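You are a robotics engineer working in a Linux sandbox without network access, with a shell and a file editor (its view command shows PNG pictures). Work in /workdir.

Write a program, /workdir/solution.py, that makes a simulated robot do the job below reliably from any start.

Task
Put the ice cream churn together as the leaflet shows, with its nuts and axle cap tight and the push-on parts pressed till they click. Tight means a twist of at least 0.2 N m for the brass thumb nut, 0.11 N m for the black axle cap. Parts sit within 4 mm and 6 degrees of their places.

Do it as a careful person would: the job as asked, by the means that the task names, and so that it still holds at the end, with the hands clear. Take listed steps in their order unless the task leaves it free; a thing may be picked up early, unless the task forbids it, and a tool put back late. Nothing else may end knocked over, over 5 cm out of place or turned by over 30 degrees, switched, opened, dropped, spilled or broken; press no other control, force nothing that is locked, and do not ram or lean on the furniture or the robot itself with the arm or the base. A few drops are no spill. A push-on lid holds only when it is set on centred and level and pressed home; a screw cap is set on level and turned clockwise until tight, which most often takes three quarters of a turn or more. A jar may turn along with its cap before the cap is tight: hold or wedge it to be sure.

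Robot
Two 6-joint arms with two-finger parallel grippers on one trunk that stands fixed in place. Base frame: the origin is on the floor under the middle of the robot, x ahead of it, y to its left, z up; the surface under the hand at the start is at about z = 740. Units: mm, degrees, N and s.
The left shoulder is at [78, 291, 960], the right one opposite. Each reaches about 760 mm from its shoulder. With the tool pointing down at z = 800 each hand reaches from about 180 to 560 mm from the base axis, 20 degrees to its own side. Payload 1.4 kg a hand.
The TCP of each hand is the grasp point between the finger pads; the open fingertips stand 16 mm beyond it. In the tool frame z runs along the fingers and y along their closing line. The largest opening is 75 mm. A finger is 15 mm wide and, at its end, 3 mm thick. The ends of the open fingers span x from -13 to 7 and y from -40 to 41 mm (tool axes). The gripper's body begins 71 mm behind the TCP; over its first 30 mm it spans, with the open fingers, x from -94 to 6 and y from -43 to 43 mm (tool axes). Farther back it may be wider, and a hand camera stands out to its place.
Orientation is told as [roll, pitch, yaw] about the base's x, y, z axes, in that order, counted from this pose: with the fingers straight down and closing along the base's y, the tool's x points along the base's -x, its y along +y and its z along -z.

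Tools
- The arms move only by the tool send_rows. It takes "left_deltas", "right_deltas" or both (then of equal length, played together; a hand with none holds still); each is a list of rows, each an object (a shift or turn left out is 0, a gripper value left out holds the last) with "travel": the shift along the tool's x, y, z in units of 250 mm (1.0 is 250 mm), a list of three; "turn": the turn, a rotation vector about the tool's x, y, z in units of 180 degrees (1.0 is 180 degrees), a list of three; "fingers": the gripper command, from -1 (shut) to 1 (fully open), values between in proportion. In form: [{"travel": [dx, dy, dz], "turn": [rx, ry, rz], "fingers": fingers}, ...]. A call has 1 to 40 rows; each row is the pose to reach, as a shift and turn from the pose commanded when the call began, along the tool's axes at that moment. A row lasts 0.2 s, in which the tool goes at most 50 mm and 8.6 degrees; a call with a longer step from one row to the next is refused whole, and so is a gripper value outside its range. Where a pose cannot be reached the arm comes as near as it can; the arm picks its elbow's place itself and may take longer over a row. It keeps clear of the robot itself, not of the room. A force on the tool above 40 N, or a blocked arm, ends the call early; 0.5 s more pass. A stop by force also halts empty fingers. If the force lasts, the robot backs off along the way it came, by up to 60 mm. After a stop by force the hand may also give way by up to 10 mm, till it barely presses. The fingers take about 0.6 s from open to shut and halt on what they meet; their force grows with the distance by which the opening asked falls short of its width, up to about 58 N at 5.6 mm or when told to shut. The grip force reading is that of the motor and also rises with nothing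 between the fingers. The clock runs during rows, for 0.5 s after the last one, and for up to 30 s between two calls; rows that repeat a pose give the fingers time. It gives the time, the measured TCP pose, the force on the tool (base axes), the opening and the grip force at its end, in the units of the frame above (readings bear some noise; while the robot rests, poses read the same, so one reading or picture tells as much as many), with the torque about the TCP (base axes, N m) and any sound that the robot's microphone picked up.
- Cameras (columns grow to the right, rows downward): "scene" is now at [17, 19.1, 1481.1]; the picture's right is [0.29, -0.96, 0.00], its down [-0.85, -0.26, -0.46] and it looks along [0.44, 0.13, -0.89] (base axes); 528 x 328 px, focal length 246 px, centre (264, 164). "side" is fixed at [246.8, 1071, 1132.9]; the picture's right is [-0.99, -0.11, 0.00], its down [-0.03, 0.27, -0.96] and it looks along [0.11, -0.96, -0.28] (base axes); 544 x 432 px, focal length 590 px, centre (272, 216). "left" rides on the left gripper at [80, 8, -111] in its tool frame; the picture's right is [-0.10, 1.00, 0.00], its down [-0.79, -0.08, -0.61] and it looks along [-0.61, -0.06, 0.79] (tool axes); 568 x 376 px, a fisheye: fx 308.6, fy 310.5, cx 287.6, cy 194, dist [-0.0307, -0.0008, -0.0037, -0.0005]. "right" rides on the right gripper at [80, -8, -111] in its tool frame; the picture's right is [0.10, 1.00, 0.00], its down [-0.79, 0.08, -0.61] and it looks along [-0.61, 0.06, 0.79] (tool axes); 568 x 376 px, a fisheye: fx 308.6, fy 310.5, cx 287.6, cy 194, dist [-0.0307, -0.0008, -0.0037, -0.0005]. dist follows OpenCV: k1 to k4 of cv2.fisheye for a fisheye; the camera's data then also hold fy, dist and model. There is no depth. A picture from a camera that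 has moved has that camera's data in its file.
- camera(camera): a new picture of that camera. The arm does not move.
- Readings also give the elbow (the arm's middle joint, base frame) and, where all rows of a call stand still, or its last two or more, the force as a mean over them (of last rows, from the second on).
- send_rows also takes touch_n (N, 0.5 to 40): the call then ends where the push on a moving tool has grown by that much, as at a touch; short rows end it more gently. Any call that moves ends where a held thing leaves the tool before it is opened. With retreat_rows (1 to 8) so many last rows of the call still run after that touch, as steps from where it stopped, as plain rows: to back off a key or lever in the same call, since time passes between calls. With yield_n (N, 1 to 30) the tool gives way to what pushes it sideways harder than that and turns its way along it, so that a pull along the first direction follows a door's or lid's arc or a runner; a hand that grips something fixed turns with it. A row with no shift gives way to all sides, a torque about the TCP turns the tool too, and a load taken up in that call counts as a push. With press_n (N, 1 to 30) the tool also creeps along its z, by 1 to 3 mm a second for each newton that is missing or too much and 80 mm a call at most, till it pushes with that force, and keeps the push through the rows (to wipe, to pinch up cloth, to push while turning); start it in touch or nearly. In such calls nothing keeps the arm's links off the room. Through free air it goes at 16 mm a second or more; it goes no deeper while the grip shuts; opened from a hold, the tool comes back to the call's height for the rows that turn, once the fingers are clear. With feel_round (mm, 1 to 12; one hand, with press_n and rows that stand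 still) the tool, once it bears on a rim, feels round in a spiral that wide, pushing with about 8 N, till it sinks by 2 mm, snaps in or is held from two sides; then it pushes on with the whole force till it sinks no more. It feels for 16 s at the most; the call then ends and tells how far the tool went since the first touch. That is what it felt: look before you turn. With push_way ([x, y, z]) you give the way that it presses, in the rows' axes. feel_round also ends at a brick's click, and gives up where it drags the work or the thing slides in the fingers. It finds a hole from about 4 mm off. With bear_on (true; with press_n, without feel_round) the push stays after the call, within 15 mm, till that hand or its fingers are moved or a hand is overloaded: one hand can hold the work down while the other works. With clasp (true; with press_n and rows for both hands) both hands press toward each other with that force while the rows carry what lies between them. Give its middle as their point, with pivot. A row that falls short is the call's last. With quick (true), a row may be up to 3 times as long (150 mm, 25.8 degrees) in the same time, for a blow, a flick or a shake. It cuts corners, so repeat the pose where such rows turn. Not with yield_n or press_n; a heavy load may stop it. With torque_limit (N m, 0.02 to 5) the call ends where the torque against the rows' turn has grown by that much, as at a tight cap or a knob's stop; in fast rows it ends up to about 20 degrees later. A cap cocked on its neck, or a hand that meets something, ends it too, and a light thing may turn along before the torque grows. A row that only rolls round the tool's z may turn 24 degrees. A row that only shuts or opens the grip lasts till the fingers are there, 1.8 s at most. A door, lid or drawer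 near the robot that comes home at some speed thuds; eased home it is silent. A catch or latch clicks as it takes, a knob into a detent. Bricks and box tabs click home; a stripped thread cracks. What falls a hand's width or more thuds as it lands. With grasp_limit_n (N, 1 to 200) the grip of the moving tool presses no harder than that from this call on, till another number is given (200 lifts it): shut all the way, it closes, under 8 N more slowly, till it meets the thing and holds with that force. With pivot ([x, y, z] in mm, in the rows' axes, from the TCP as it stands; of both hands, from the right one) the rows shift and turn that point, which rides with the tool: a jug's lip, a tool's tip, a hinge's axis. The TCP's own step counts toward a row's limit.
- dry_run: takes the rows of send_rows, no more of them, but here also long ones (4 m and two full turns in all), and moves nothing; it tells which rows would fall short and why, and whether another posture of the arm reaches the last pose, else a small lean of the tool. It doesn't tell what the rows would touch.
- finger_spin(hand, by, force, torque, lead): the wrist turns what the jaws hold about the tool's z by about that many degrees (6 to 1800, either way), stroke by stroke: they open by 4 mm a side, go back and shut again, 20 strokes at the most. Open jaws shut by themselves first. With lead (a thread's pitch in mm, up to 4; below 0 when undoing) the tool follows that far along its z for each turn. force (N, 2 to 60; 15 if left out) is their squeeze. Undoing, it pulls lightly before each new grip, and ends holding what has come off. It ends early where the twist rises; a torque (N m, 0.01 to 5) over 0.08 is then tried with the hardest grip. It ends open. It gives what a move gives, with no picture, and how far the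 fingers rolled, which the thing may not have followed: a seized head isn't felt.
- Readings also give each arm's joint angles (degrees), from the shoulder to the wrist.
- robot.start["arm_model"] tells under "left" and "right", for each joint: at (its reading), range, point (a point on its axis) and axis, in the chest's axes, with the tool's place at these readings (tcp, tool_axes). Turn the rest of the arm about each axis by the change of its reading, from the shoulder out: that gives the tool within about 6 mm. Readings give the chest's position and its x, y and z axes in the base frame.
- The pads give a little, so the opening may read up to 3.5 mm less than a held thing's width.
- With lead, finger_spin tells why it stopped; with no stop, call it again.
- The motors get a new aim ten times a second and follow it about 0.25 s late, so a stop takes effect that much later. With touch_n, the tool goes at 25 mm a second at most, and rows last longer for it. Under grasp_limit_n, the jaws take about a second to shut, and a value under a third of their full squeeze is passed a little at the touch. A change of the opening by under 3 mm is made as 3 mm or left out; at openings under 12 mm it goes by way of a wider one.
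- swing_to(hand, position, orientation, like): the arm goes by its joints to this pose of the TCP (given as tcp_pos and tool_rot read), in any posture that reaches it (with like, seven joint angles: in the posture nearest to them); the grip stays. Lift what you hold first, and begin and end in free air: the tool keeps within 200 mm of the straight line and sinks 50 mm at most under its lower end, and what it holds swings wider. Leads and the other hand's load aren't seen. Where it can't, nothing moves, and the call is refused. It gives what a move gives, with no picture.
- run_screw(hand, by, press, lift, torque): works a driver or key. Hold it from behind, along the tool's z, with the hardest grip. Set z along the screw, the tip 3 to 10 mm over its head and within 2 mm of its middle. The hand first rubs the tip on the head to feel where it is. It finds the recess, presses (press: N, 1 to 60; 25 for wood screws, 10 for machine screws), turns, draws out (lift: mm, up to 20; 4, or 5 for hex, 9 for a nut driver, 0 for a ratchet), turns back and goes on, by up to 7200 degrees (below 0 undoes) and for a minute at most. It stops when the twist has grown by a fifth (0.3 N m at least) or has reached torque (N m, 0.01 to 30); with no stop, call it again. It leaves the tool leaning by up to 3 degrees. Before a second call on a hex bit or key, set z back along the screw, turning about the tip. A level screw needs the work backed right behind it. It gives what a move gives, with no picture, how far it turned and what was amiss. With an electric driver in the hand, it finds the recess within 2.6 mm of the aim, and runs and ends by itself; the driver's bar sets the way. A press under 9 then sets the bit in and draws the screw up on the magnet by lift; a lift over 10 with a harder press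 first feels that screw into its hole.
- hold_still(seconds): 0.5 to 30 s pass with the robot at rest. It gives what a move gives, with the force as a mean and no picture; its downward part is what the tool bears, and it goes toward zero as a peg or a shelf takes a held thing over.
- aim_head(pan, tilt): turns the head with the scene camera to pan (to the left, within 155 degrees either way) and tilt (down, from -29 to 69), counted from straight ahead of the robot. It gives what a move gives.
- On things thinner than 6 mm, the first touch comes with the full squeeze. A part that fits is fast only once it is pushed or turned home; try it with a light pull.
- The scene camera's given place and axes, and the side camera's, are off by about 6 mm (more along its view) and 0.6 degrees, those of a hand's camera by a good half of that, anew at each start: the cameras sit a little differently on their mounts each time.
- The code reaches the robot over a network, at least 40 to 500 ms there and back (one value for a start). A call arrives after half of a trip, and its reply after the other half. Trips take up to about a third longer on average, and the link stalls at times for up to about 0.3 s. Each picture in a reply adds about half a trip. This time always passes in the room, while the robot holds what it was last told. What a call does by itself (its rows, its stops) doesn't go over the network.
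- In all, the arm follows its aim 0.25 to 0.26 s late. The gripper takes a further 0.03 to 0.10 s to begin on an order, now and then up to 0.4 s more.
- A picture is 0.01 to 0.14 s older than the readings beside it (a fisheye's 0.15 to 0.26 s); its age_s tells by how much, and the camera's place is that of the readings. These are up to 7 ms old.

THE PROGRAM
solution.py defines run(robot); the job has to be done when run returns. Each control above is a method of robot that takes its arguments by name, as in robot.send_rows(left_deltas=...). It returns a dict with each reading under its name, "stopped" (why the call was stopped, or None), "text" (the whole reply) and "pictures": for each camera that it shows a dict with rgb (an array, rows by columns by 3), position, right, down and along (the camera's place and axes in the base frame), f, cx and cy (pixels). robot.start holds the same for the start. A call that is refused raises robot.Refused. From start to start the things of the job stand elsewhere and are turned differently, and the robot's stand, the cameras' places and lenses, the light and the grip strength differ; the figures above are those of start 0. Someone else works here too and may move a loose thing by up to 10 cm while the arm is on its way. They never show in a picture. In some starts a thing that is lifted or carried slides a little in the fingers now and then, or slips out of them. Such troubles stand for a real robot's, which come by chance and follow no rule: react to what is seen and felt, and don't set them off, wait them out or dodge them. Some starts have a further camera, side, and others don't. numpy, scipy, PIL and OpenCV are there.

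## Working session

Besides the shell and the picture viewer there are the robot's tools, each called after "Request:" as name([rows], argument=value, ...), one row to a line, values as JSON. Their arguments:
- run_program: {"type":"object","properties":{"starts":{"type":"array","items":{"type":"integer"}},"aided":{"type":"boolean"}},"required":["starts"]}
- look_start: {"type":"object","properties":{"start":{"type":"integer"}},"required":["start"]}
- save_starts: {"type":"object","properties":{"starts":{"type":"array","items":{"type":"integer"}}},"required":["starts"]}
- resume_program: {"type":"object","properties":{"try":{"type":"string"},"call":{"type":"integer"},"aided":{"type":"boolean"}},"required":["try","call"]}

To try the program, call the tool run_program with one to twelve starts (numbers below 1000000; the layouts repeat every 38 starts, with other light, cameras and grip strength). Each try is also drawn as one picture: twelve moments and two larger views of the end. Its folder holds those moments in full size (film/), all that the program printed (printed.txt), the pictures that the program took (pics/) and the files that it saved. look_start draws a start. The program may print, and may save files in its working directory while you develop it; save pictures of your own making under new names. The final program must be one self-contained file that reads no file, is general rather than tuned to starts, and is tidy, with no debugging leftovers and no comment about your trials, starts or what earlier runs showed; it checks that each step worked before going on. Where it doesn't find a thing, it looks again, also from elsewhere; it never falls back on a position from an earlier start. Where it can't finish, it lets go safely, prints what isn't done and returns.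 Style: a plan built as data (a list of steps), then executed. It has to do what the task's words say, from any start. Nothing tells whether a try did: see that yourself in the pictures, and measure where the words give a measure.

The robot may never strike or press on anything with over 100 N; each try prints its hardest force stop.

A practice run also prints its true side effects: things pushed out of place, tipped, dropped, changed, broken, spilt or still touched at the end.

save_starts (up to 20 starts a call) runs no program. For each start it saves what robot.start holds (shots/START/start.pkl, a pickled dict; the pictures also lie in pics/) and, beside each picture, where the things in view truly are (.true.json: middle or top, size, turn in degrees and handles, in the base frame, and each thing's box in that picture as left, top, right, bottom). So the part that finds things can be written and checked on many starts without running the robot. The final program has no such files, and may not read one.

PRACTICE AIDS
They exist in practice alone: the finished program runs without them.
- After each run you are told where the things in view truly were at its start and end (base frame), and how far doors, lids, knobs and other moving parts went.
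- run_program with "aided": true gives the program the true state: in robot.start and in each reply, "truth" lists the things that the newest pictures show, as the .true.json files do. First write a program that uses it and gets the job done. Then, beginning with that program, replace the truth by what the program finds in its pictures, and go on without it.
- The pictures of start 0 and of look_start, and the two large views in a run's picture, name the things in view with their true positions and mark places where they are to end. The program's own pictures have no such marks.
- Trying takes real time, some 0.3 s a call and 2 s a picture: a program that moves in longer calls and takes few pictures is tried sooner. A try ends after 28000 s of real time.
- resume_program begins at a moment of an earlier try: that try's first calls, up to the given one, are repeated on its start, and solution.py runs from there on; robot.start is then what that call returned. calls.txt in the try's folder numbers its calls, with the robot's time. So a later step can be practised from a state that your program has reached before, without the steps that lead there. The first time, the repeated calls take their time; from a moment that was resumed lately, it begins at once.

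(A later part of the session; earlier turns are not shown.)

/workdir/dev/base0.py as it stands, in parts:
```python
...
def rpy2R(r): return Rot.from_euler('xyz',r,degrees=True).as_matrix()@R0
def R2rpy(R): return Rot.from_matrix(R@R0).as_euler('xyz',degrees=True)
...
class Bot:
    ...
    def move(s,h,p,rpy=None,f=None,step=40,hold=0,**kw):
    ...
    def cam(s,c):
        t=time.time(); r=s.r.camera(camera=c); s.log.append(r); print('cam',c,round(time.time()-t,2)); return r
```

```bash
cd /workdir && ls -R runs/004_start0 | head -80; cut -c1-400 runs/004_start0/printed.txt; cat runs/004_start0/calls.txt | head -20
```

```text
runs/004_start0:
calls.txt
film
film.png
log.pkl
pics
printed.txt
solution.py

runs/004_start0/film:
00_0s.png
01_0s.png
02_7s.png
03_7s.png
04_7s.png
05_12s.png
06_12s.png
07_18s.png
08_18s.png
09_18s.png
10_23s.png
11_23s.png

runs/004_start0/pics:
000_left.json
000_left.png
000_right.json
000_right.png
000_scene.json
000_scene.png
000_side.json
000_side.png
002_right.json
002_right.png
004_left.json
004_left.png
007_left.json
007_left.png
009_left.json
009_left.png
011_left.json
011_left.png
013_left.json
013_left.png
015_left.json
015_left.png
018_left.json
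018_left.png
020_left.json
020_left.png
022_left.json
022_left.png
024_left.json
024_left.png
026_left.json
026_left.png
029_left.json
029_left.png
031_left.json
031_left.png
['Refused', 'start']
right cmd [ 300. -330. 1000.] [0. 0. 0.] got [296.6, -329.9, 999.6] [-0.7, -0.2, 0.1] q [-5.6, 2.0, 0.0, 98.0, 79.6, 90.7, -5.7] F [-3.1, 0.7, -2.3] None [] 1.18 2.0
time: 2.0
left_tcp_pos: [296.7, 154.3, 999.2]
left_tool_rot: [0.2, -0.3, -0.2]
left_contact_force: [-0.1, -1.0, -0.5]
left_moment: [0.01, 0.0, 0.0]
left_gripper_width: 74.9
left_finger_force: 0.1
left_joint angles: [27.6, 9.7, 0.0, 89.6, 80.5, 90.3, 27.5]
left_elbow: [117.0, 270.0, 1220.0]
right_tcp_pos: [296.6, -329.9, 999.6]
right_tool_rot: [-0.7, -0.2, 0.1]
right_contact_force: [-3.1, 0.7, -2.3]
right_moment: [-0.06, 0.01, -0.03]
right_gripper_width: 74.9
right_finger_force: 0.1
right_joint angles: [-5.6, 2.0, 0.0, 98.0, 79.6, 90.7, -5.7]
right_elbow: [89.1, -303.0, 1223.9]
right joints allow a turn about the tool's z of: [130.0, -120.0]
chest position: [0.0, 0.1, 959.9]
chest axes: [[1.0, 0.0, 0.0], [0.0, 1.0, 0.0], [0.0, 0.0, 1.0]]
head pan, tilt: [16.8, 62.9]
dict_keys(['stopped', 'text', 'time', 'left_tcp_pos', 'left_tool_rot', 'left_contact_force', 'left_moment', 'left_gripper_width', 'left_finger_force', 'left_joint angles', 'left_elbow', 'right_tcp_pos', 'right_tool_rot', 'right_contact_force', 'right_moment', 'right_gripper_width', 'right_finger_force', 'right_joint angles', 'right_elbow', "right joints allow a turn about the tool's z of", 'chest 
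cam right 0.93
taken
dict_keys(['stopped', 'text', 'taken', 'truth', 'pictures'])
left cmd [ 450.  150. 1080.] [ -0. -60.  11.] got [450.3, 150.6, 1077.7] [0.2, -59.2, 10.7] q [32.3, -1.3, 0.0, 99.7, 30.9, 126.1, 25.6] F [3.3, -2.0, 2.2] None [] 1.13 4.2
cam left 0.71
left cmd [ 735.11  334.27 1028.75] [ -0. -45.  11.] got [665.4, 289.1, 1039.7] [0.1, -48.6, 11.2] q [3.3, 55.6, 0.0, 18.9, 57.9, 101.0, 9.7] F [-3.1, 0.6, -0.9] None [] 1.23 6.6
cam left 0.77
left cmd [ 754.19  236.11 1028.75] [ -0. -45.  11.] got [665.5, 280.7, 1046.7] [-0.3, -49.4, 11.1] q [4.2, 56.5, 0.0, 15.8, 59.2, 101.3, 10.1] F [1.1, 0.6, -0.1] None [] 0.51 7.6
cam left 0.67
left cmd [ 773.27  137.95 1028.75] [ -0. -45.  11.] got [665.0, 273.9, 1044.9] [-0.2, -49.3, 10.9] q [4.9, 56.2, 0.0, 16.6, 58.9, 101.7, 10.5] F [-0.9, 0.9, 1.0] None [] 0.43 8.4
cam left 0.67
left cmd [ 792.35   39.78 1028.75] [ -0. -45.  11.] got [665.2, 270.4, 1043.9] [-0.1, -49.2, 11.0] q [5.3, 56.4, 0.0, 16.6, 58.9, 102.1, 10.8] F [-2.3, 0.5, 0.1] None [] 0.44 9.3
cam left 0.86
left cmd [740.36  29.68 956.03] [ -0. -45.  11.] got [622.7, 260.1, 965.7] [-0.1, -48.9, 10.8] q [7.1, 33.5, 0.0, 75.2, 23.8, 103.3, 12.0] F [5.8, -1.1, 1.3] None [] 0.68 10.6
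cam left 0.66
left cmd [721.28 127.84 956.03] [ -0. -45.  11.] got [598.8, 355.7, 957.8] [0.2, -48.0, 11.0] q [-4.8, 28.2, 0.0, 85.0, 19.0, 94.8, 4.2] F [5.0, 0.1, 0.8] None [] 0.65 11.8
cam left 0.85
left cmd [702.2  226.   956.03] [ -0. -45.  11.] got [578.2, 453.4, 957.9] [-0.1, -48.0, 11.2] q [-17.6, 27.9, 0.0, 85.4, 19.0, 85.2, -4.3] F [0.6, 0.0, -0.4] None [] 0.69 13.1
cam left 0.96
left cmd [683.12 324.17 956.03] [ -0. -45.  11.] got [561.9, 552.1, 965.1] [0.3, -49.1, 10.9] q [-29.8, 32.9, 0.0, 76.5, 23.1, 76.2, -12.6] F [-4.7, -2.0, -1.4] None [] 0.65 14.3
cam left 0.91
left cmd [639.8  315.75 895.44] [ -0. -30.  11.] got [523.0, 545.5, 903.0] [-0.2, -34.1, 11.2] q [-30.0, 37.7, 0.0, 75.5, 34.1, 79.4, -15.7] F [-5.2, -2.8, -0.9] None [] 0.56 15.4
cam left 0.94
left cmd [658.88 217.58 895.44] [ -0. -30.  11.] got [542.6, 451.1, 897.0] [-0.1, -33.2, 11.0] q [-18.2, 33.5, 0.0, 83.5, 30.0, 86.0, -6.0] F [4.2, 1.7, -0.1] None [] 0.68 16.6
cam left 0.84
left cmd [677.96 119.42 895.44] [ -0. -30.  11.] got [558.7, 350.6, 894.4] [0.1, -32.9, 10.9] q [-5.2, 32.9, 0.0, 85.0, 29.3, 93.2, 4.8] F [-0.1, -1.0, -1.3] None [] 0.67 17.9
cam left 0.99
left cmd [697.04  21.26 895.44] [ -0. -30.  11.] got [579.1, 253.0, 900.6] [-0.2, -34.0, 11.1] q [7.1, 37.0, 0.0, 77.2, 33.1, 99.9, 15.2] F [-4.3, 0.4, -1.0] None [] 0.77 19.1
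cam left 0.88
left cmd [ 450.  150. 1080.] [ -0. -30.  11.] got [321.6, 377.5, 1064.4] [0.2, -33.0, 11.1] q [-17.7, -17.7, 0.0, 103.3, 61.6, 86.6, -5.5] F [1.3, -0.6, -0.6] None [] 1.27 21.6
{'stopped': None, 'text': 'left hand would fall short: row 1 (row 1: joint 4 at its end (1 is at the shoulder); short by 592.0 mm and 0.0 degrees; no clear posture reaches the last pose from here)', 'left hand would fall short': 'row 1 (row 1: joint 4 at its end (1 is at the shoulder); short by 592.0 mm and 0.0 degrees; no clear posture reaches the last pose from here)', 'truth': [{'name': 'wooden
time: 22.7
left_tcp_pos: [321.5, 377.7, 1064.4]
left_tool_rot: [0.2, -33.0, 11.2]
left_contact_force: [0.7, -0.1, -1.3]
left_mean force: [0.36, -0.74, -1.1]
left_moment: [0.04, -0.01, 0.02]
left_gripper_width: 74.9
left_finger_force: 0.1
left_joint angles: [-17.7, -17.7, 0.0, 103.3, 61.6, 86.6, -5.5]
left_elbow: [1.9, 282.2, 1210.9]
right_tcp_pos: [296.9, -330.4, 999.8]
right_tool_rot: [-0.7, -0.3, 0.2]
right_contact_force: [-2.3, 0.7, -0.7]
right_mean force: [-1.67, 0.63, -1.21]
right_moment: [-0.06, 0.0, 0.0]
right_gripper_width: 74.9
right_finger_force: 0.1
right_joint angles: [-5.7, 2.0, 0.0, 98.0, 79.6, 90.7, -5.9]
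right_elbow: [89.1, -303.0, 1223.9]
chest position: [0.0, 0.1, 959.9]
chest axes: [[1.0, 0.0, 0.0], [0.0, 1.0, 0.0], [0.0, 0.0, 1.0]]
head pan, tilt: [16.8, 62.9]
1 2.0 s send_rows
2 2.0 s camera
3 4.2 s send_rows
4 4.3 s camera
5 6.6 s send_rows
6 6.7 s camera
7 7.6 s send_rows
8 7.6 s camera
9 8.4 s send_rows
10 8.5 s camera
11 9.3 s send_rows
12 9.3 s camera
13 10.6 s send_rows
14 10.6 s camera
15 11.8 s send_rows
16 11.9 s camera
17 13.1 s send_rows
18 13.1 s camera
19 14.3 s send_rows
20 14.4 s camera
```

View /workdir/runs/004_start0/film.png

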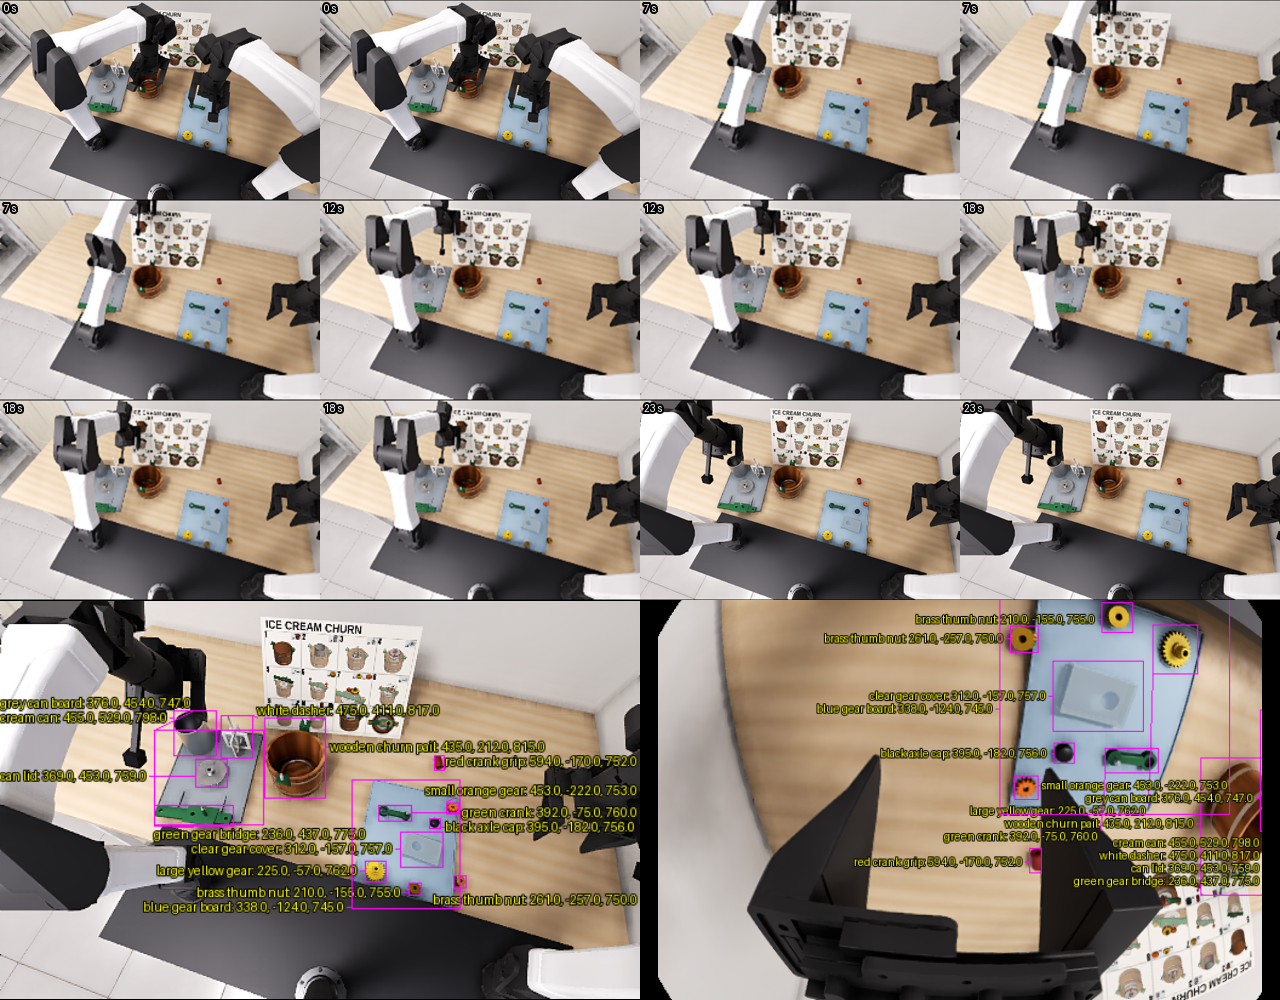

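```bash
cd /workdir && cat > mont.py <<'E'
import sys
from PIL import Image, ImageDraw
def mont(files,out,cols=3,scale=1,rot=False,crop=None):
    ims=[Image.open(f).convert('RGB') if isinstance(f,str) else Image.fromarray(f) for f in files]
    if crop: ims=[i.crop(crop) for i in ims]
    if rot: ims=[i.rotate(180) for i in ims]
    ims=[i.resize((int(i.width*scale),int(i.height*scale)),Image.LANCZOS) for i in ims]
    W=max(i.width for i in ims);H=max(i.height for i in ims)
    m=Image.new('RGB',(W*min(cols,len(ims)),H*((len(ims)+cols-1)//cols)))
    for i,im in enumerate(ims):
        m.paste(im,((i%cols)*W,(i//cols)*H))
        if isinstance(files[i],str): ImageDraw.Draw(m).text(((i%cols)*W+3,(i//cols)*H+3),files[i].split('/')[-1],fill=(255,0,255))
    m.save(out)
if __name__=='__main__':
    import argparse
    p=argparse.ArgumentParser(); p.add_argument('f',nargs='+'); p.add_argument('-c',type=int,default=3); p.add_argument('-s',type=float,default=1); p.add_argument('-r',action='store_true'); p.add_argument('-o',default='v/a.png'); p.add_argument('-k',default=None)
    a=p.parse_args(); mont(a.f,a.o,a.c,a.s,a.r,tuple(map(int,a.k.split(','))) if a.k else None)
E
python3 mont.py runs/004_start0/pics/{004,007,015,029}_left.png -c 2 -s 1.5 -r
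```

```text
(no output)
```

View /workdir/v/a.png

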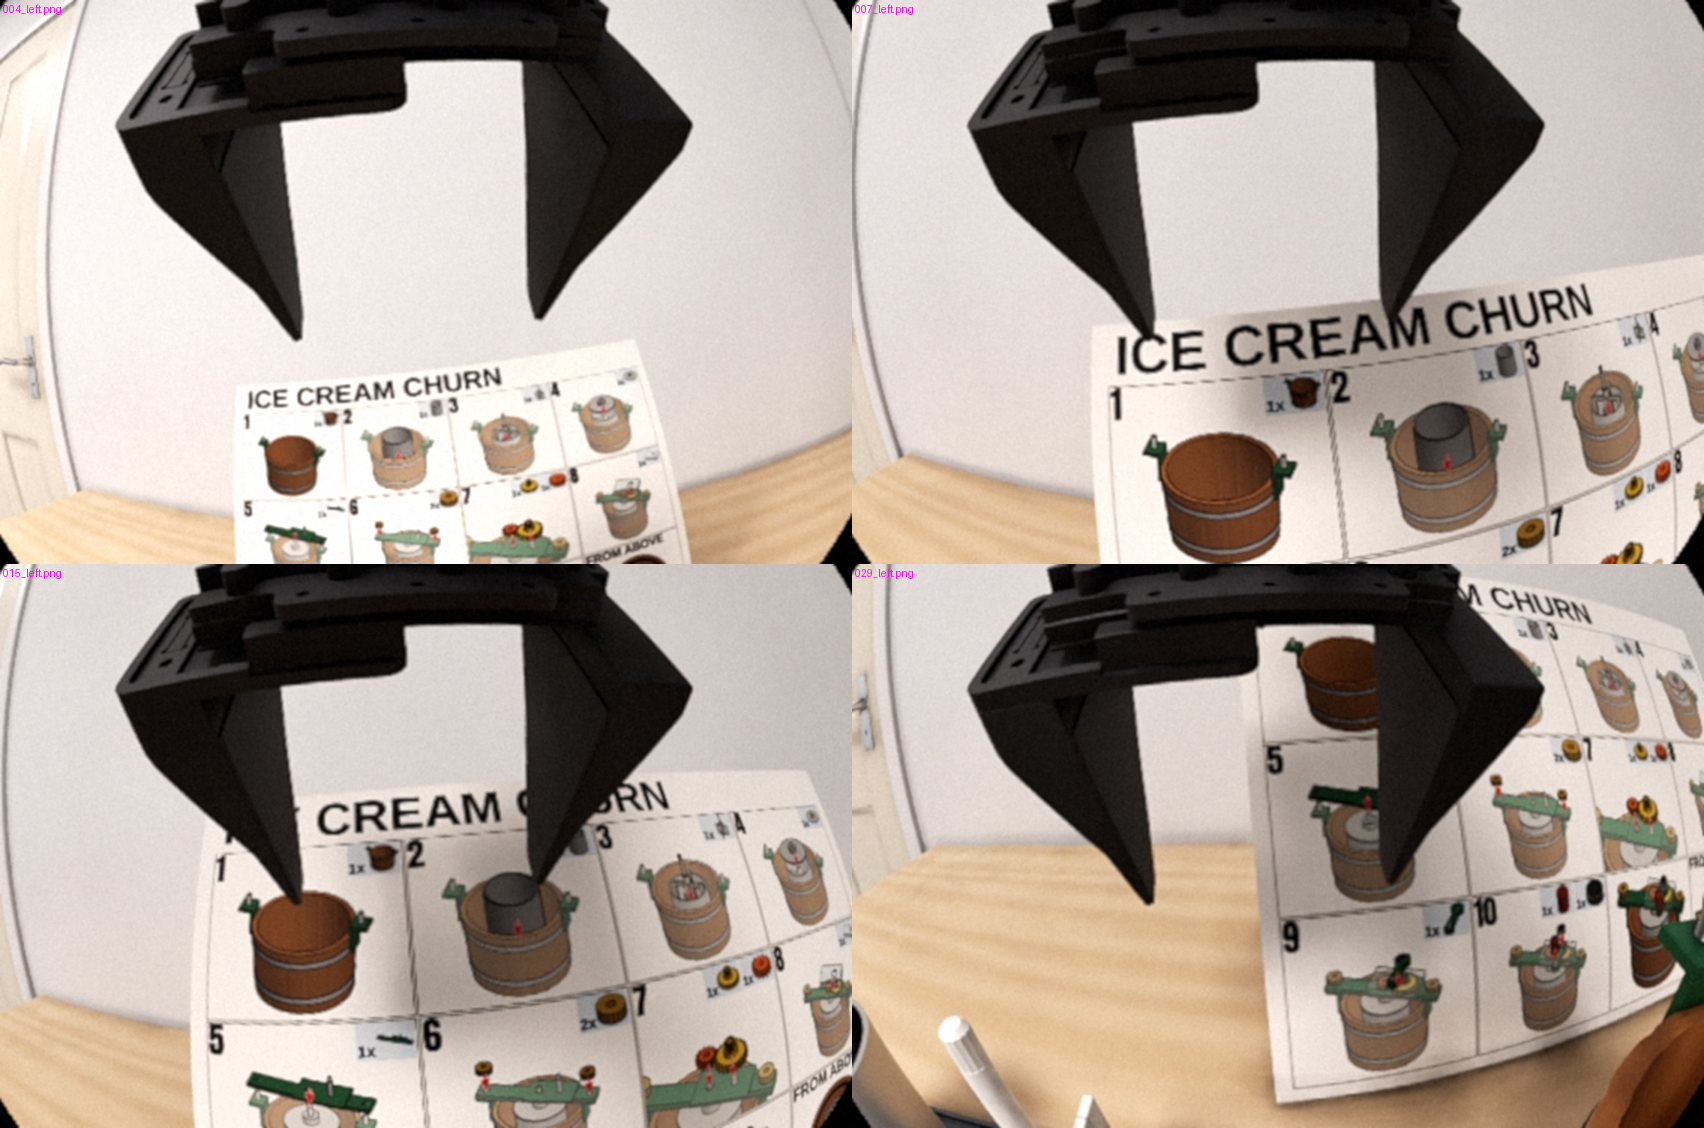

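```bash
cd /workdir && cat > dev/kin0.py <<'E'
def rot(ax,deg):
    c,s=np.cos(np.radians(deg)),np.sin(np.radians(deg))
    return np.array({'x':[[1,0,0],[0,c,-s],[0,s,c]],'y':[[c,0,s],[0,1,0],[-s,0,c]],'z':[[c,-s,0],[s,c,0],[0,0,1]]}[ax],float)
SIDE={'left':1,'right':-1}
LIM=np.array([[-148,173],[-88,118],[2,175],[-88,88],[2,178],[-118,118.]])
def q6of(q): return np.delete(np.array(q,float),2)
def fk(h,q):
    s=SIDE[h]; R=rot('z',-s*q[0]); p=np.array([60,300.*s,960])+R@[20,0,0]
    R=R@rot('y',q[1]); p=p+R@[0,0,264]
    R=R@rot('y',q[2]); p=p+R@[-60,0,245]
    R=R@rot('y',q[3]); p=p+R@[0,0,74]
    R=R@rot('x',-s*(q[4]-90))@rot('z',-s*q[5]); p=p+R@[44.1,0,166.4]
    return p,R
def ik(h,p,R):
    s=SIDE[h]; w=p-R@[44.1,0,166.4]-[60,300*s,960]
    az=np.degrees(np.arctan2(w[1],w[0])); M=rot('z',-az)@R
    phi,b,c=Rot.from_matrix(M).as_euler('YXZ',degrees=True); phi=phi%360
    r=np.hypot(w[0],w[1])-20-74*np.sin(np.radians(phi)); z=w[2]-74*np.cos(np.radians(phi))
    L=np.hypot(60,245); k=(r*r+z*z-264**2-L*L)/(2*264*L)
    if abs(k)>1: return None
    e=np.arccos(k); q2=np.degrees(np.arctan2(r,z)-np.arctan2(L*np.sin(e),264+L*np.cos(e))); q3=np.degrees(e+np.arctan2(60,245))
    return np.array([-s*az,q2,q3,phi-q2-q3,90-s*b,-s*c])
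def ok(h,p,R,m=2):
    q=ik(h,np.array(p,float),R)
    return q is not None and np.all(q>LIM[:,0]+m) and np.all(q<LIM[:,1]-m) and q[2]>25
E
cat dev/base0.py dev/kin0.py > /tmp/t.py; cat >> /tmp/t.py <<'E'
for s in range(0,38,6):
    d=pickle.load(open(f'shots/{s}/start.pkl','rb'))
    for h in SIDE:
        m=d['arm_model'][h]; q=q6of(m['at']); p,R=fk(h,q)
        print(h,p-[0,0,960]-m['tcp'],Rot.from_matrix(R.T@np.array(m['tool_axes']).T).as_rotvec(degrees=True),ik(h,p,R)-q, p-d[h+'_tcp_pos'])
for q,p,r in [([32.3, -1.3, 0.0, 99.7, 30.9, 126.1, 25.6],[450.3, 150.6, 1077.7], [0.2, -59.2, 10.7]),([3.3, 55.6, 0.0, 18.9, 57.9, 101.0, 9.7],[665.4, 289.1, 1039.7],[0.1, -48.6, 11.2])]:
    a,R=fk('left',q6of(q)); print(a-p,R2rpy(R)-r)
for tilt in (0,10,20,30,45,60,75,90):
    print(tilt,[ (z,[ (min(l),max(l)) if l else None for l in [[r for r in range(50,800,5) if ok('left',[60+r,300,z],rpy2R([0,-tilt,0]))]]][0]) for z in (750,800,850,900,950,1000,1050)])
E
python3 /tmp/t.py
```

```text
left [-0.15  0.03 -0.14] [ 0.01 -0.    0.01] [ 0.  0.  0. -0.  0. -0.] [ 0.05 -0.17  0.06]
right [-0.13 -0.05 -0.14] [-0.01 -0.01 -0.  ] [ 0.  0. -0.  0.  0.  0.] [-0.23  0.05 -0.14]
left [-0.06  0.05 -0.1 ] [-0. -0.  0.] [ 0. -0.  0.  0. -0.  0.] [-0.06  0.05 -0.1 ]
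right [-0.12 -0.01 -0.15] [-0.  0. -0.] [ 0.  0. -0.  0.  0.  0.] [-0.12 -0.11 -0.25]
left [-0.15 -0.04 -0.17] [-0.   -0.01 -0.  ] [-0.  0.  0. -0.  0.  0.] [-0.25  0.16 -0.07]
right [-0.08 -0.   -0.1 ] [-0.01 -0.01  0.  ] [-0. -0.  0. -0.  0. -0.] [-0.08 -0.   -0.1 ]
left [-0.07 -0.01 -0.04] [-0. -0. -0.] [ 0.  0. -0.  0.  0.  0.] [-0.17  0.19 -0.14]
right [-0.11  0.04 -0.11] [0.   0.   0.01] [ 0. -0.  0. -0.  0.  0.] [ 0.09  0.14 -0.11]
left [-0.13 -0.04 -0.08] [-0.  0.  0.] [ 0.  0. -0.  0.  0. -0.] [ 0.17 -0.24  0.02]
right [-0.08  0.   -0.11] [-0.    0.   -0.01] [-0.  0. -0.  0.  0. -0.] [-0.28 -0.1  -0.11]
left [-0.11 -0.03 -0.14] [ 0.   -0.01 -0.01] [-0. -0. -0.  0.  0. -0.] [-0.11 -0.13 -0.04]
right [-0.15 -0.01 -0.15] [ 0.   -0.    0.01] [ 0.  0.  0. -0.  0.  0.] [-0.15 -0.11 -0.15]
left [-0.07  0.02 -0.07] [ 0. -0. -0.] [ 0.  0.  0. -0.  0.  0.] [-0.27  0.12 -0.07]
right [-0.13  0.02 -0.06] [ 0.  0. -0.] [ 0. -0.  0. -0.  0.  0.] [-0.13  0.02  0.24]
[ 0.38  0.2  -0.12] [ 0.04 -0.02  0.01]
[-0.11  0.5  -0.35] [ 0.11  0.05 -0.03]
0 [(750, (65, 485)), (800, (50, 480)), (850, (50, 470)), (900, (50, 445)), (950, (50, 410)), (1000, (110, 335)), (1050, None)]
10 [(750, (110, 530)), (800, (60, 525)), (850, (50, 510)), (900, (50, 495)), (950, (50, 470)), (1000, (85, 425)), (1050, (170, 340))]
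20 [(750, (150, 570)), (800, (110, 565)), (850, (50, 555)), (900, (50, 540)), (950, (50, 515)), (1000, (70, 490)), (1050, (115, 445))]
30 [(750, (195, 615)), (800, (165, 610)), (850, (70, 600)), (900, (50, 585)), (950, (50, 565)), (1000, (60, 535)), (1050, (90, 500))]
45 [(750, (255, 670)), (800, (245, 670)), (850, (185, 660)), (900, (120, 650)), (950, (90, 635)), (1000, (90, 610)), (1050, (90, 580))]
60 [(750, (335, 715)), (800, (300, 715)), (850, (290, 715)), (900, (185, 710)), (950, (160, 695)), (1000, (125, 680)), (1050, (125, 655))]
75 [(750, (475, 740)), (800, (430, 750)), (850, (350, 750)), (900, (325, 750)), (950, (220, 745)), (1000, (200, 730)), (1050, (160, 715))]
90 [(750, (595, 745)), (800, (575, 760)), (850, (540, 765)), (900, (480, 770)), (950, (350, 770)), (1000, (305, 765)), (1050, (225, 755))]
```

```bash
cd /workdir && python3 mont.py shots/{1,2,3,4,5,6,10,11,12}/pics/000_right.png -c 3 -s 1; python3 -c "
import cv2,numpy as np
for s in range(38):
    o=[]
    for c in ('left','right'):
        g=cv2.imread(f'shots/{s}/pics/000_{c}.png',0).astype(float)
        gx=np.hypot(cv2.Sobel(g,-1,1,0),cv2.Sobel(g,-1,0,1))[150:330,90:480]/8
        rng=(cv2.dilate(g,np.ones((9,9)))-cv2.erode(g,np.ones((9,9))))[150:330,90:480]
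        m=rng>80
        o+= [round(np.percentile(gx[m]/rng[m],95),2), round(np.median(np.abs(cv2.Laplacian(g,-1))),1)]
    print(s,*o,end=' | ')
"
```

```text
0 0.32 4.0 0.39 2.0 | 1 0.3 5.0 0.37 2.0 | 2 0.39 3.0 0.38 6.0 | 3 0.36 5.0 0.36 2.0 | 4 0.34 2.0 0.39 5.0 | 5 0.38 4.0 0.37 4.0 | 6 0.35 5.0 0.3 4.0 | 7 0.3 4.0 0.33 3.0 | 8 0.3 2.0 0.33 5.0 | 9 0.35 4.0 0.39 5.0 | 10 0.32 3.0 0.34 3.0 | 11 0.32 3.0 0.35 3.0 | 12 0.34 3.0 0.38 6.0 | 13 0.34 4.0 0.34 3.0 | 14 0.31 5.0 0.36 4.0 | 15 0.35 3.0 0.32 3.0 | 16 0.35 4.0 0.35 3.0 | 17 0.34 2.0 0.38 3.0 | 18 0.36 3.0 0.38 5.0 | 19 0.33 5.0 0.37 4.0 | 20 0.29 4.0 0.35 2.0 | 21 0.35 5.0 0.3 2.0 | 22 0.35 5.0 0.3 4.0 | 23 0.28 2.0 0.4 2.0 | 24 0.36 2.0 0.42 4.0 | 25 0.34 3.0 0.3 2.0 | 26 0.35 4.0 0.38 4.0 | 27 0.37 2.0 0.31 4.0 | 28 0.35 4.0 0.33 3.0 | 29 0.34 3.0 0.29 2.0 | 30 0.36 6.0 0.34 3.0 | 31 0.39 3.0 0.38 2.0 | 32 0.34 3.0 0.33 2.0 | 33 0.37 5.0 0.35 3.0 | 34 0.34 3.0 0.31 3.0 | 35 0.39 4.0 0.38 3.0 | 36 0.36 5.0 0.39 3.0 | 37 0.34 2.0 0.39 3.0 | 
```

View /workdir/v/a.png

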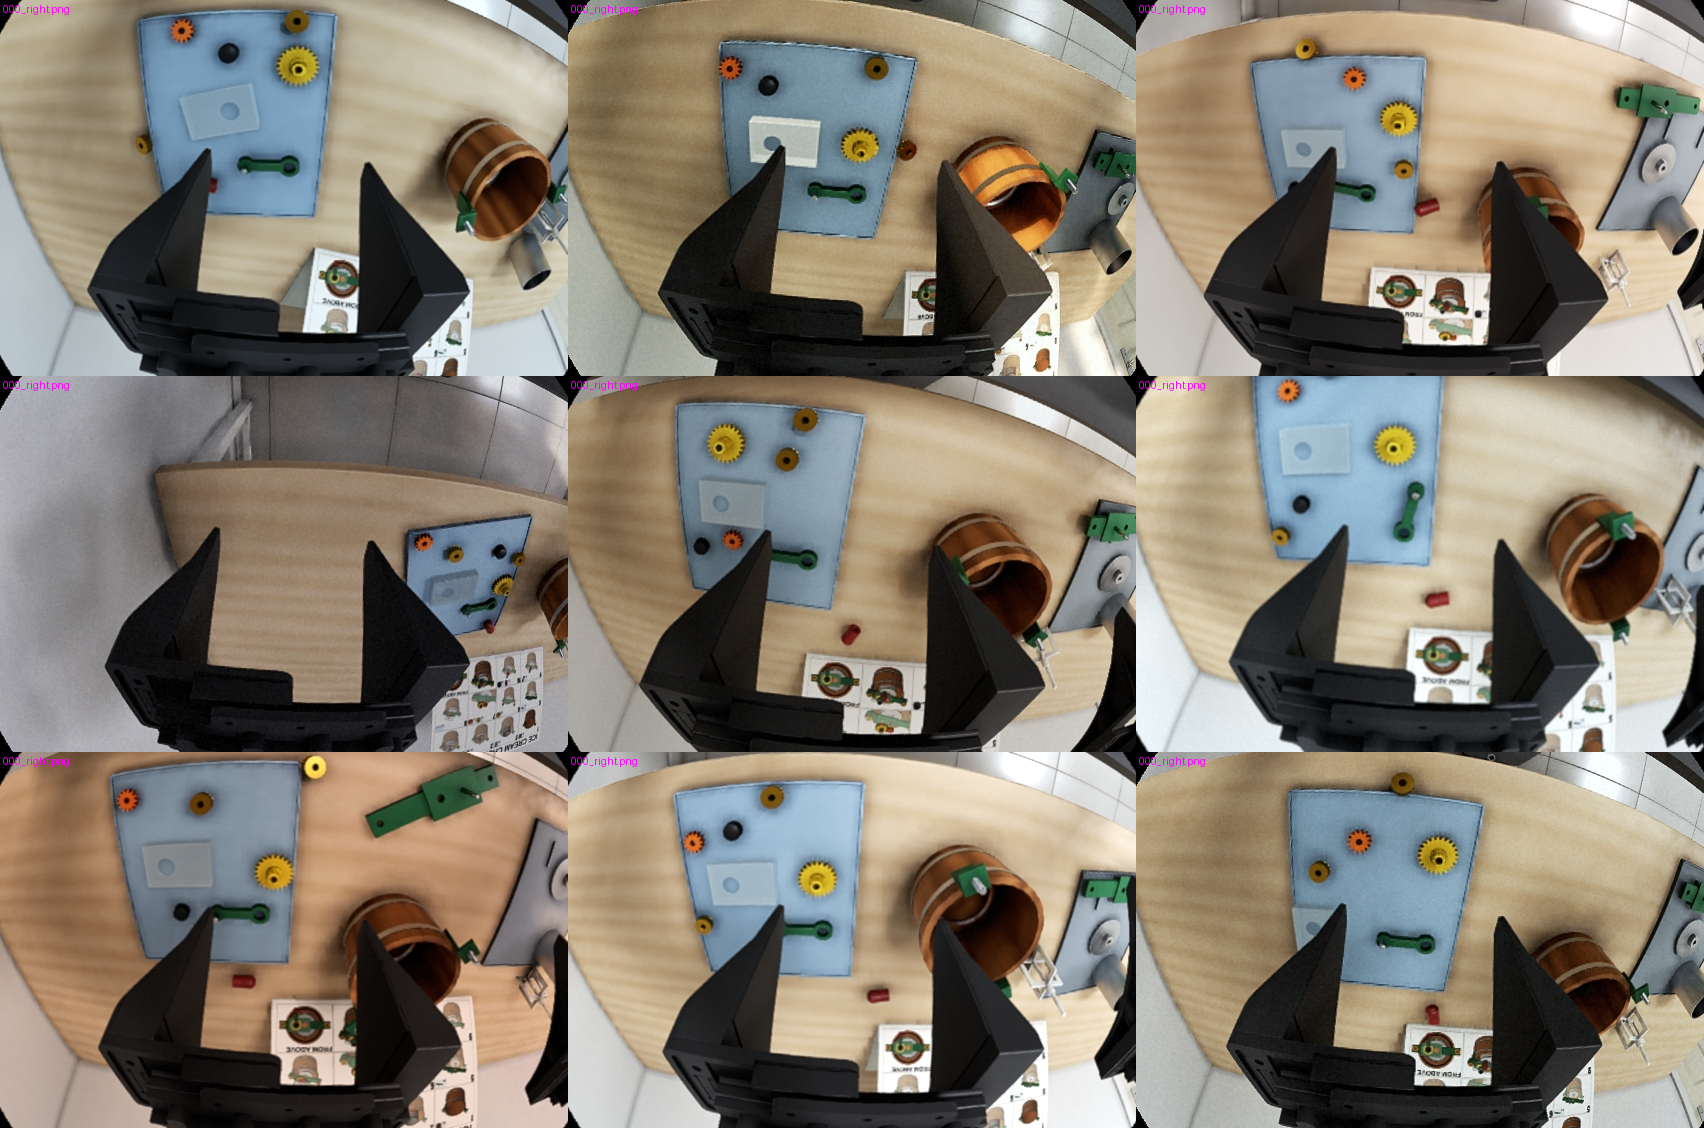

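```bash
cd /workdir && cat dev/base0.py dev/kin0.py > solution.py; cat >> solution.py <<'E'
def run(robot):
    b=Bot(robot)
    b.move('right',[300,-400,1000],[0,0,0])
    c=np.array([703,77,873.]); yaw=1
    u=np.array([np.cos(np.radians(yaw)),np.sin(np.radians(yaw)),0]); v=np.array([-u[1],u[0],0])
    up=u*193/328+np.array([0,0,265/328]); n=-u*265/328+np.array([0,0,193/328])
    for h,cols in (('left',(150,50,-50)),('right',(-150,-50))):
        b.move(h,[400,150*SIDE[h],1080],[0,-45,0])
        for s in cols:
            for a in (170,80,10):
                for dist in range(45,200,10):
                    p=c+up*a+v*s+n*dist
                    az=np.degrees(np.arctan2(p[1]-300*SIDE[h],p[0]-60))
                    t=[t for t in (35,45,55,65) if ok(h,p,rpy2R([0,-t,az*0.7]))]
                    if t: break
                R=rpy2R([0,-t[0],az*0.7]); cam=p+R@[80,0,-111]
                if cam[2]<930: p[2]+=930-cam[2]
                print(dist,t)
                b.move(h,p,R); b.cam(h)
        b.move(h,[400,150*SIDE[h],1080],[0,-45,0])
        b.move(h,[300,400*SIDE[h],1000],[0,0,0])
E
```

```text
(no output)
```

Request:
run_program(starts=[6], aided=true)

```text
start 6: the program crashed; ended at 14 s after 14 calls; force stops 0; side effects: none; picture: runs/005_start6/film.png
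truly, at the start (base frame, mm): wooden churn pail middle [397.0, 111.0, 815.0], turned 31.0 degrees; cream can middle [487.0, 473.0, 799.0], turned 98.0 degrees; white dasher middle [467.0, 353.0, 817.0], turned 8.0 degrees; can lid middle [369.0, 408.0, 759.0], turned -95.0 degrees; green gear bridge middle [220.0, 482.0, 774.0], turned -80.0 degrees; large yellow gear middle [309.0, -181.0, 762.0], turned -86.0 degrees; brass thumb nut middle [448.0, -339.0, 755.0], turned 156.0 degrees; brass thumb nut middle [211.0, -263.0, 755.0], turned -141.0 degrees; small orange gear middle [243.0, -319.0, 753.0], turned -86.0 degrees; clear gear cover middle [319.0, -280.0, 757.0], turned -86.0 degrees; green crank middle [397.0, -156.0, 760.0], turned -99.0 degrees; black axle cap middle [398.0, -303.0, 756.0], turned -86.0 degrees; red crank grip middle [538.0, -99.0, 751.0], turned 22.0 degrees; blue gear board middle [339.0, -247.0, 745.0], turned -86.0 degrees; grey can board middle [377.0, 408.0, 747.0], turned -95.0 degrees; churn leaflet middle [703.0, 77.0, 873.0], turned -89.0 degrees
truly, at the end (base frame, mm): wooden churn pail middle [397.0, 111.0, 815.0], turned 31.0 degrees; cream can middle [487.0, 473.0, 799.0], turned 98.0 degrees; white dasher middle [467.0, 353.0, 817.0], turned 8.0 degrees; can lid middle [369.0, 408.0, 759.0], turned -95.0 degrees; green gear bridge middle [220.0, 482.0, 774.0], turned -80.0 degrees; large yellow gear middle [309.0, -181.0, 762.0], turned -86.0 degrees; brass thumb nut middle [448.0, -339.0, 755.0], turned 156.0 degrees; brass thumb nut middle [211.0, -263.0, 755.0], turned -141.0 degrees; small orange gear middle [243.0, -319.0, 753.0], turned -86.0 degrees; clear gear cover middle [319.0, -280.0, 757.0], turned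 -86.0 degrees; green crank middle [397.0, -156.0, 760.0], turned -99.0 degrees; black axle cap middle [398.0, -303.0, 756.0], turned -86.0 degrees; red crank grip middle [538.0, -99.0, 751.0], turned 22.0 degrees; churn leaflet middle [703.0, 77.0, 873.0], turned -89.0 degrees; blue gear board middle [339.0, -247.0, 745.0], turned -86.0 degrees; grey can board middle [377.0, 408.0, 747.0], turned -95.0 degrees
right cmd [ 300. -400. 1000.] [0. 0. 0.] got [297.6, -397.2, 998.1] [-0.2, 0.3, 0.2] q [-18.9, 5.9, 0.0, 94.3, 80.1, 90.3, -19.1] F [-2.9, 0.8, -1.2] None [] 1.16 2.0
left cmd [ 400.  150. 1080.] [  0. -45.   0.] got [399.9, 147.5, 1078.4] [-0.3, -44.2, -0.2] q [30.7, -3.3, 0.0, 93.0, 50.3, 110.5, 22.9] F [1.7, -0.8, 2.0] None [] 1.07 3.9
95 [65]
left cmd [ 723.66  227.38 1066.25] [  0.   -65.    -4.37] got [718.7, 227.0, 1075.1] [-0.1, -65.4, -3.9] q [6.9, 52.1, 0.0, 30.0, 32.5, 92.5, 1.2] F [0.1, -0.7, 0.8] None [] 1.42 6.4
cam left 1.12
45 [55, 65]
left cmd [711.1  227.16 964.11] [  0.   -55.    -4.47] got [710.2, 226.4, 982.5] [0.3, -56.7, -4.5] q [7.0, 51.8, 0.0, 45.6, 26.0, 92.3, 1.3] F [-0.7, 0.3, 2.0] None [] 0.74 7.8
cam left 0.68
45 [45, 55, 65]
left cmd [669.91 226.45 908.08] [  0.   -45.    -4.81] got [674.9, 229.2, 912.3] [0.4, -45.8, -4.9] q [7.0, 51.2, 0.0, 55.8, 27.2, 91.9, 1.4] F [-0.2, -0.5, 0.2] None [] 0.62 9.0
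cam left 0.85
145 [65]
left cmd [ 685.01  126.69 1095.67] [  0.   -65.   -10.85] got [683.8, 127.7, 1097.4] [0.0, -65.3, -11.2] q [16.5, 48.3, 0.0, 31.5, 35.0, 94.8, 2.2] F [-7.9, 2.3, -3.8] None [] 1.03 11.1
cam left 0.67
45 [65]
left cmd [712.84 127.18 964.11] [  0.   -65.   -10.38] got [710.9, 124.1, 975.8] [-0.3, -65.8, -10.5] q [16.2, 49.9, 0.0, 57.5, 6.9, 94.8, 2.3] F [-1.6, 0.7, 0.9] None [] 0.84 12.7
cam left 0.73
45 [45, 55, 65]
left cmd [671.66 126.46 908.08] [  0.   -45.   -11.09] got [672.5, 129.8, 913.7] [0.5, -45.9, -11.2] q [16.4, 57.3, 0.0, 44.1, 32.9, 94.2, 3.6] F [-8.1, 2.0, -1.1] None [] 0.73 14.1
cam left 0.72
Traceback (most recent call last):
  File "solution.py", line 65, in run
    R=rpy2R([0,-t[0],az*0.7]); cam=p+R@[80,0,-111]
                ~^^^
IndexError: list index out of range
```

```bash
cd /workdir && python3 - <<'E'
s=open('solution.py').read()
s=s.replace("                R=rpy2R([0,-t[0]","                if not t: continue\n                R=rpy2R([0,-t[0]").replace("(170,80,10)","(140,60,-10)")
open('solution.py','w').write(s)
E
```

```text
(no output)
```

Request:
run_program(starts=[6], aided=true)

```text
start 6: the program ran to its end; ended at 39 s after 35 calls; force stops 0; side effects: none; picture: runs/006_start6/film.png
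truly, at the start (base frame, mm): wooden churn pail middle [397.0, 111.0, 815.0], turned 31.0 degrees; cream can middle [487.0, 473.0, 799.0], turned 98.0 degrees; white dasher middle [467.0, 353.0, 817.0], turned 8.0 degrees; can lid middle [369.0, 408.0, 759.0], turned -95.0 degrees; green gear bridge middle [220.0, 482.0, 774.0], turned -80.0 degrees; large yellow gear middle [309.0, -181.0, 762.0], turned -86.0 degrees; brass thumb nut middle [448.0, -339.0, 755.0], turned 156.0 degrees; brass thumb nut middle [211.0, -263.0, 755.0], turned -141.0 degrees; small orange gear middle [243.0, -319.0, 753.0], turned -86.0 degrees; clear gear cover middle [319.0, -280.0, 757.0], turned -86.0 degrees; green crank middle [397.0, -156.0, 760.0], turned -99.0 degrees; black axle cap middle [398.0, -303.0, 756.0], turned -86.0 degrees; red crank grip middle [538.0, -99.0, 751.0], turned 22.0 degrees; blue gear board middle [339.0, -247.0, 745.0], turned -86.0 degrees; grey can board middle [377.0, 408.0, 747.0], turned -95.0 degrees; churn leaflet middle [703.0, 77.0, 873.0], turned -89.0 degrees
truly, at the end (base frame, mm): wooden churn pail middle [395.0, 112.0, 815.0], turned 32.0 degrees; cream can middle [487.0, 474.0, 799.0], turned 98.0 degrees; white dasher middle [467.0, 354.0, 817.0], turned 8.0 degrees; can lid middle [369.0, 409.0, 759.0], turned -95.0 degrees; green gear bridge middle [220.0, 482.0, 773.0], turned -80.0 degrees; large yellow gear middle [309.0, -181.0, 762.0], turned -86.0 degrees; brass thumb nut middle [448.0, -339.0, 755.0], turned 156.0 degrees; brass thumb nut middle [211.0, -263.0, 755.0], turned -141.0 degrees; small orange gear middle [243.0, -319.0, 753.0], turned -86.0 degrees; clear gear cover middle [319.0, -280.0, 757.0], turned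 -86.0 degrees; green crank middle [397.0, -156.0, 760.0], turned -99.0 degrees; black axle cap middle [398.0, -303.0, 756.0], turned -86.0 degrees; red crank grip middle [490.0, -108.0, 752.0], turned 5.0 degrees; grey can board middle [377.0, 408.0, 747.0], turned -95.0 degrees; blue gear board middle [339.0, -247.0, 745.0], turned -86.0 degrees
[ 661.03   26.26 1077.31] [  0.   -65.   -17.14] got [661.2, 26.6, 1085.1] [0.7, -66.1, -17.9] q [26.3, 52.6, 0.0, 27.2, 34.4, 98.4, 3.4] F [-4.9, 2.9, -2.9] None [] 1.25 15.7
cam left 0.77
45 [65]
left cmd [702.82  26.99 955.59] [ -0.   -65.   -16.11] got [706.8, 23.8, 1005.8] [-0.7, -70.7, -15.6] q [24.8, 57.0, 0.0, 41.5, 11.1, 98.1, 3.1] F [-1.1, 0.2, 4.3] None [] 0.98 17.5
cam left 0.78
45 [55, 65]
left cmd [661.64  26.27 931.87] [ -0.   -55.   -17.13] got [693.2, 22.4, 1003.7] [-1.3, -68.6, -15.6] q [25.3, 53.9, 0.0, 46.0, 11.8, 97.8, 3.6] F [8.2, -2.4, 6.4] None [] 1.06 18.8
cam left 0.84
left cmd [ 400.  150. 1080.] [  0. -45.   0.] got [403.7, 147.4, 1079.5] [-0.4, -45.3, -0.1] q [30.6, -3.5, 0.0, 93.6, 48.6, 110.7, 22.4] F [2.0, -1.5, 1.7] None [] 2.65 21.4
left cmd [ 300.  400. 1000.] [0. 0. 0.] got [300.7, 396.4, 1001.5] [-0.3, -0.5, 0.2] q [-19.0, 6.0, 0.0, 93.3, 80.4, 89.6, -18.8] F [-2.4, -0.9, -2.3] None [] 1.19 23.6
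right cmd [ 400. -150. 1080.] [  0. -45.   0.] got [395.7, -153.5, 1076.3] [-0.3, -44.4, 0.5] q [30.3, -4.9, 0.0, 95.1, 49.6, 110.7, 22.3] F [-0.9, -1.8, -2.0] None [] 1.2 25.9
115 [65]
right cmd [ 695.09  -73.16 1053.78] [  0.   -65.    13.76] got [693.2, -71.7, 1050.2] [0.1, -64.6, 13.5] q [21.3, 56.0, 0.0, 27.9, 31.7, 97.0, 3.4] F [-3.7, -0.9, -2.0] None [] 1.31 28.2
cam right 0.7
45 [65]
right cmd [704.57 -73.   955.59] [ -0.   -65.    13.58] got [720.0, -62.6, 1030.6] [6.7, -76.4, 7.1] q [21.3, 51.5, 0.0, 51.0, 1.0, 97.1, 3.3] F [3.4, 2.1, 8.4] None [] 0.99 29.6
cam right 0.73
45 [45, 55, 65]
right cmd [663.38 -73.71 908.08] [ -0.   -45.    14.39] got [702.9, -64.3, 1025.5] [6.2, -64.6, 7.3] q [21.3, 58.0, 0.0, 30.1, 27.3, 96.5, 6.0] F [-4.2, -3.1, 7.6] None [] 1.1 31.1
cam right 0.84
65 [65]
right cmd [686.66  26.71 959.72] [ -0.   -65.    19.27] got [710.4, 1.6, 1029.4] [5.3, -74.6, 9.0] q [27.4, 61.8, 0.0, 30.3, 13.5, 102.5, 4.9] F [-4.1, -4.5, 3.6] None [] 1.44 32.5
cam right 0.79
45 [55, 65]
right cmd [661.64  26.27 931.87] [ -0.   -55.    19.93] got [702.2, 7.9, 1031.0] [7.1, -71.8, 7.8] q [28.1, 65.9, 0.0, 19.5, 23.1, 102.2, 6.3] F [3.9, -2.3, 7.7] None [] 1.66 33.7
cam right 0.79
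right cmd [ 400. -150. 1080.] [  0. -45.   0.] got [405.0, -147.9, 1079.7] [0.4, -45.2, 0.2] q [30.3, -3.3, 0.0, 93.2, 48.8, 110.5, 22.2] F [2.9, 1.6, 3.0] None [] 2.6 36.3
right cmd [ 300. -400. 1000.] [0. 0. 0.] got [300.1, -396.0, 1000.0] [0.0, -0.4, -0.1] q [-18.8, 5.8, 0.0, 93.9, 80.0, 89.8, -18.7] F [-1.3, 1.2, -2.1] None [] 1.2 38.5
```

```bash
cd /workdir && ls runs/006_start6/pics/*.png | tr '\n' ' '; python3 mont.py runs/006_start6/pics/0{04,06,08,10,12,14}_left.png -c 2 -s 1.5 -r; python3 mont.py runs/006_start6/pics/0{16,18,20}_left.png runs/006_start6/pics/0{25,27,29}_right.png -c 2 -s 1.5 -r -o v/b.png
```

```text
runs/006_start6/pics/000_left.png runs/006_start6/pics/000_right.png runs/006_start6/pics/000_scene.png runs/006_start6/pics/000_side.png runs/006_start6/pics/005_left.png runs/006_start6/pics/007_left.png runs/006_start6/pics/009_left.png runs/006_start6/pics/011_left.png runs/006_start6/pics/014_left.png runs/006_start6/pics/016_left.png runs/006_start6/pics/018_left.png runs/006_start6/pics/020_left.png runs/006_start6/pics/023_left.png runs/006_start6/pics/029_right.png runs/006_start6/pics/031_right.png runs/006_start6/pics/034_right.png runs/006_start6/pics/036_right.png runs/006_start6/pics/038_right.png Traceback (most recent call last):
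  File "/workdir/mont.py", line 17, in <module>
    a=p.parse_args(); mont(a.f,a.o,a.c,a.s,a.r,tuple(map(int,a.k.split(','))) if a.k else None)
                      ~~~~^^^^^^^^^^^^^^^^^^^^^^^^^^^^^^^^^^^^^^^^^^^^^^^^^^^^^^^^^^^^^^^^^^^^^
  File "/workdir/mont.py", line 4, in mont
    ims=[Image.open(f).convert('RGB') if isinstance(f,str) else Image.fromarray(f) for f in files]
         ~~~~~~~~~~^^^
    fp = builtins.open(filename, "rb")
FileNotFoundError: [Errno 2] No such file or directory: 'runs/006_start6/pics/004_left.png'
Traceback (most recent call last):
  File "/workdir/mont.py", line 17, in <module>
    a=p.parse_args(); mont(a.f,a.o,a.c,a.s,a.r,tuple(map(int,a.k.split(','))) if a.k else None)
                      ~~~~^^^^^^^^^^^^^^^^^^^^^^^^^^^^^^^^^^^^^^^^^^^^^^^^^^^^^^^^^^^^^^^^^^^^^
  File "/workdir/mont.py", line 4, in mont
    ims=[Image.open(f).convert('RGB') if isinstance(f,str) else Image.fromarray(f) for f in files]
         ~~~~~~~~~~^^^
FileNotFoundError: [Errno 2] No such file or directory: 'runs/006_start6/pics/025_right.png'
```

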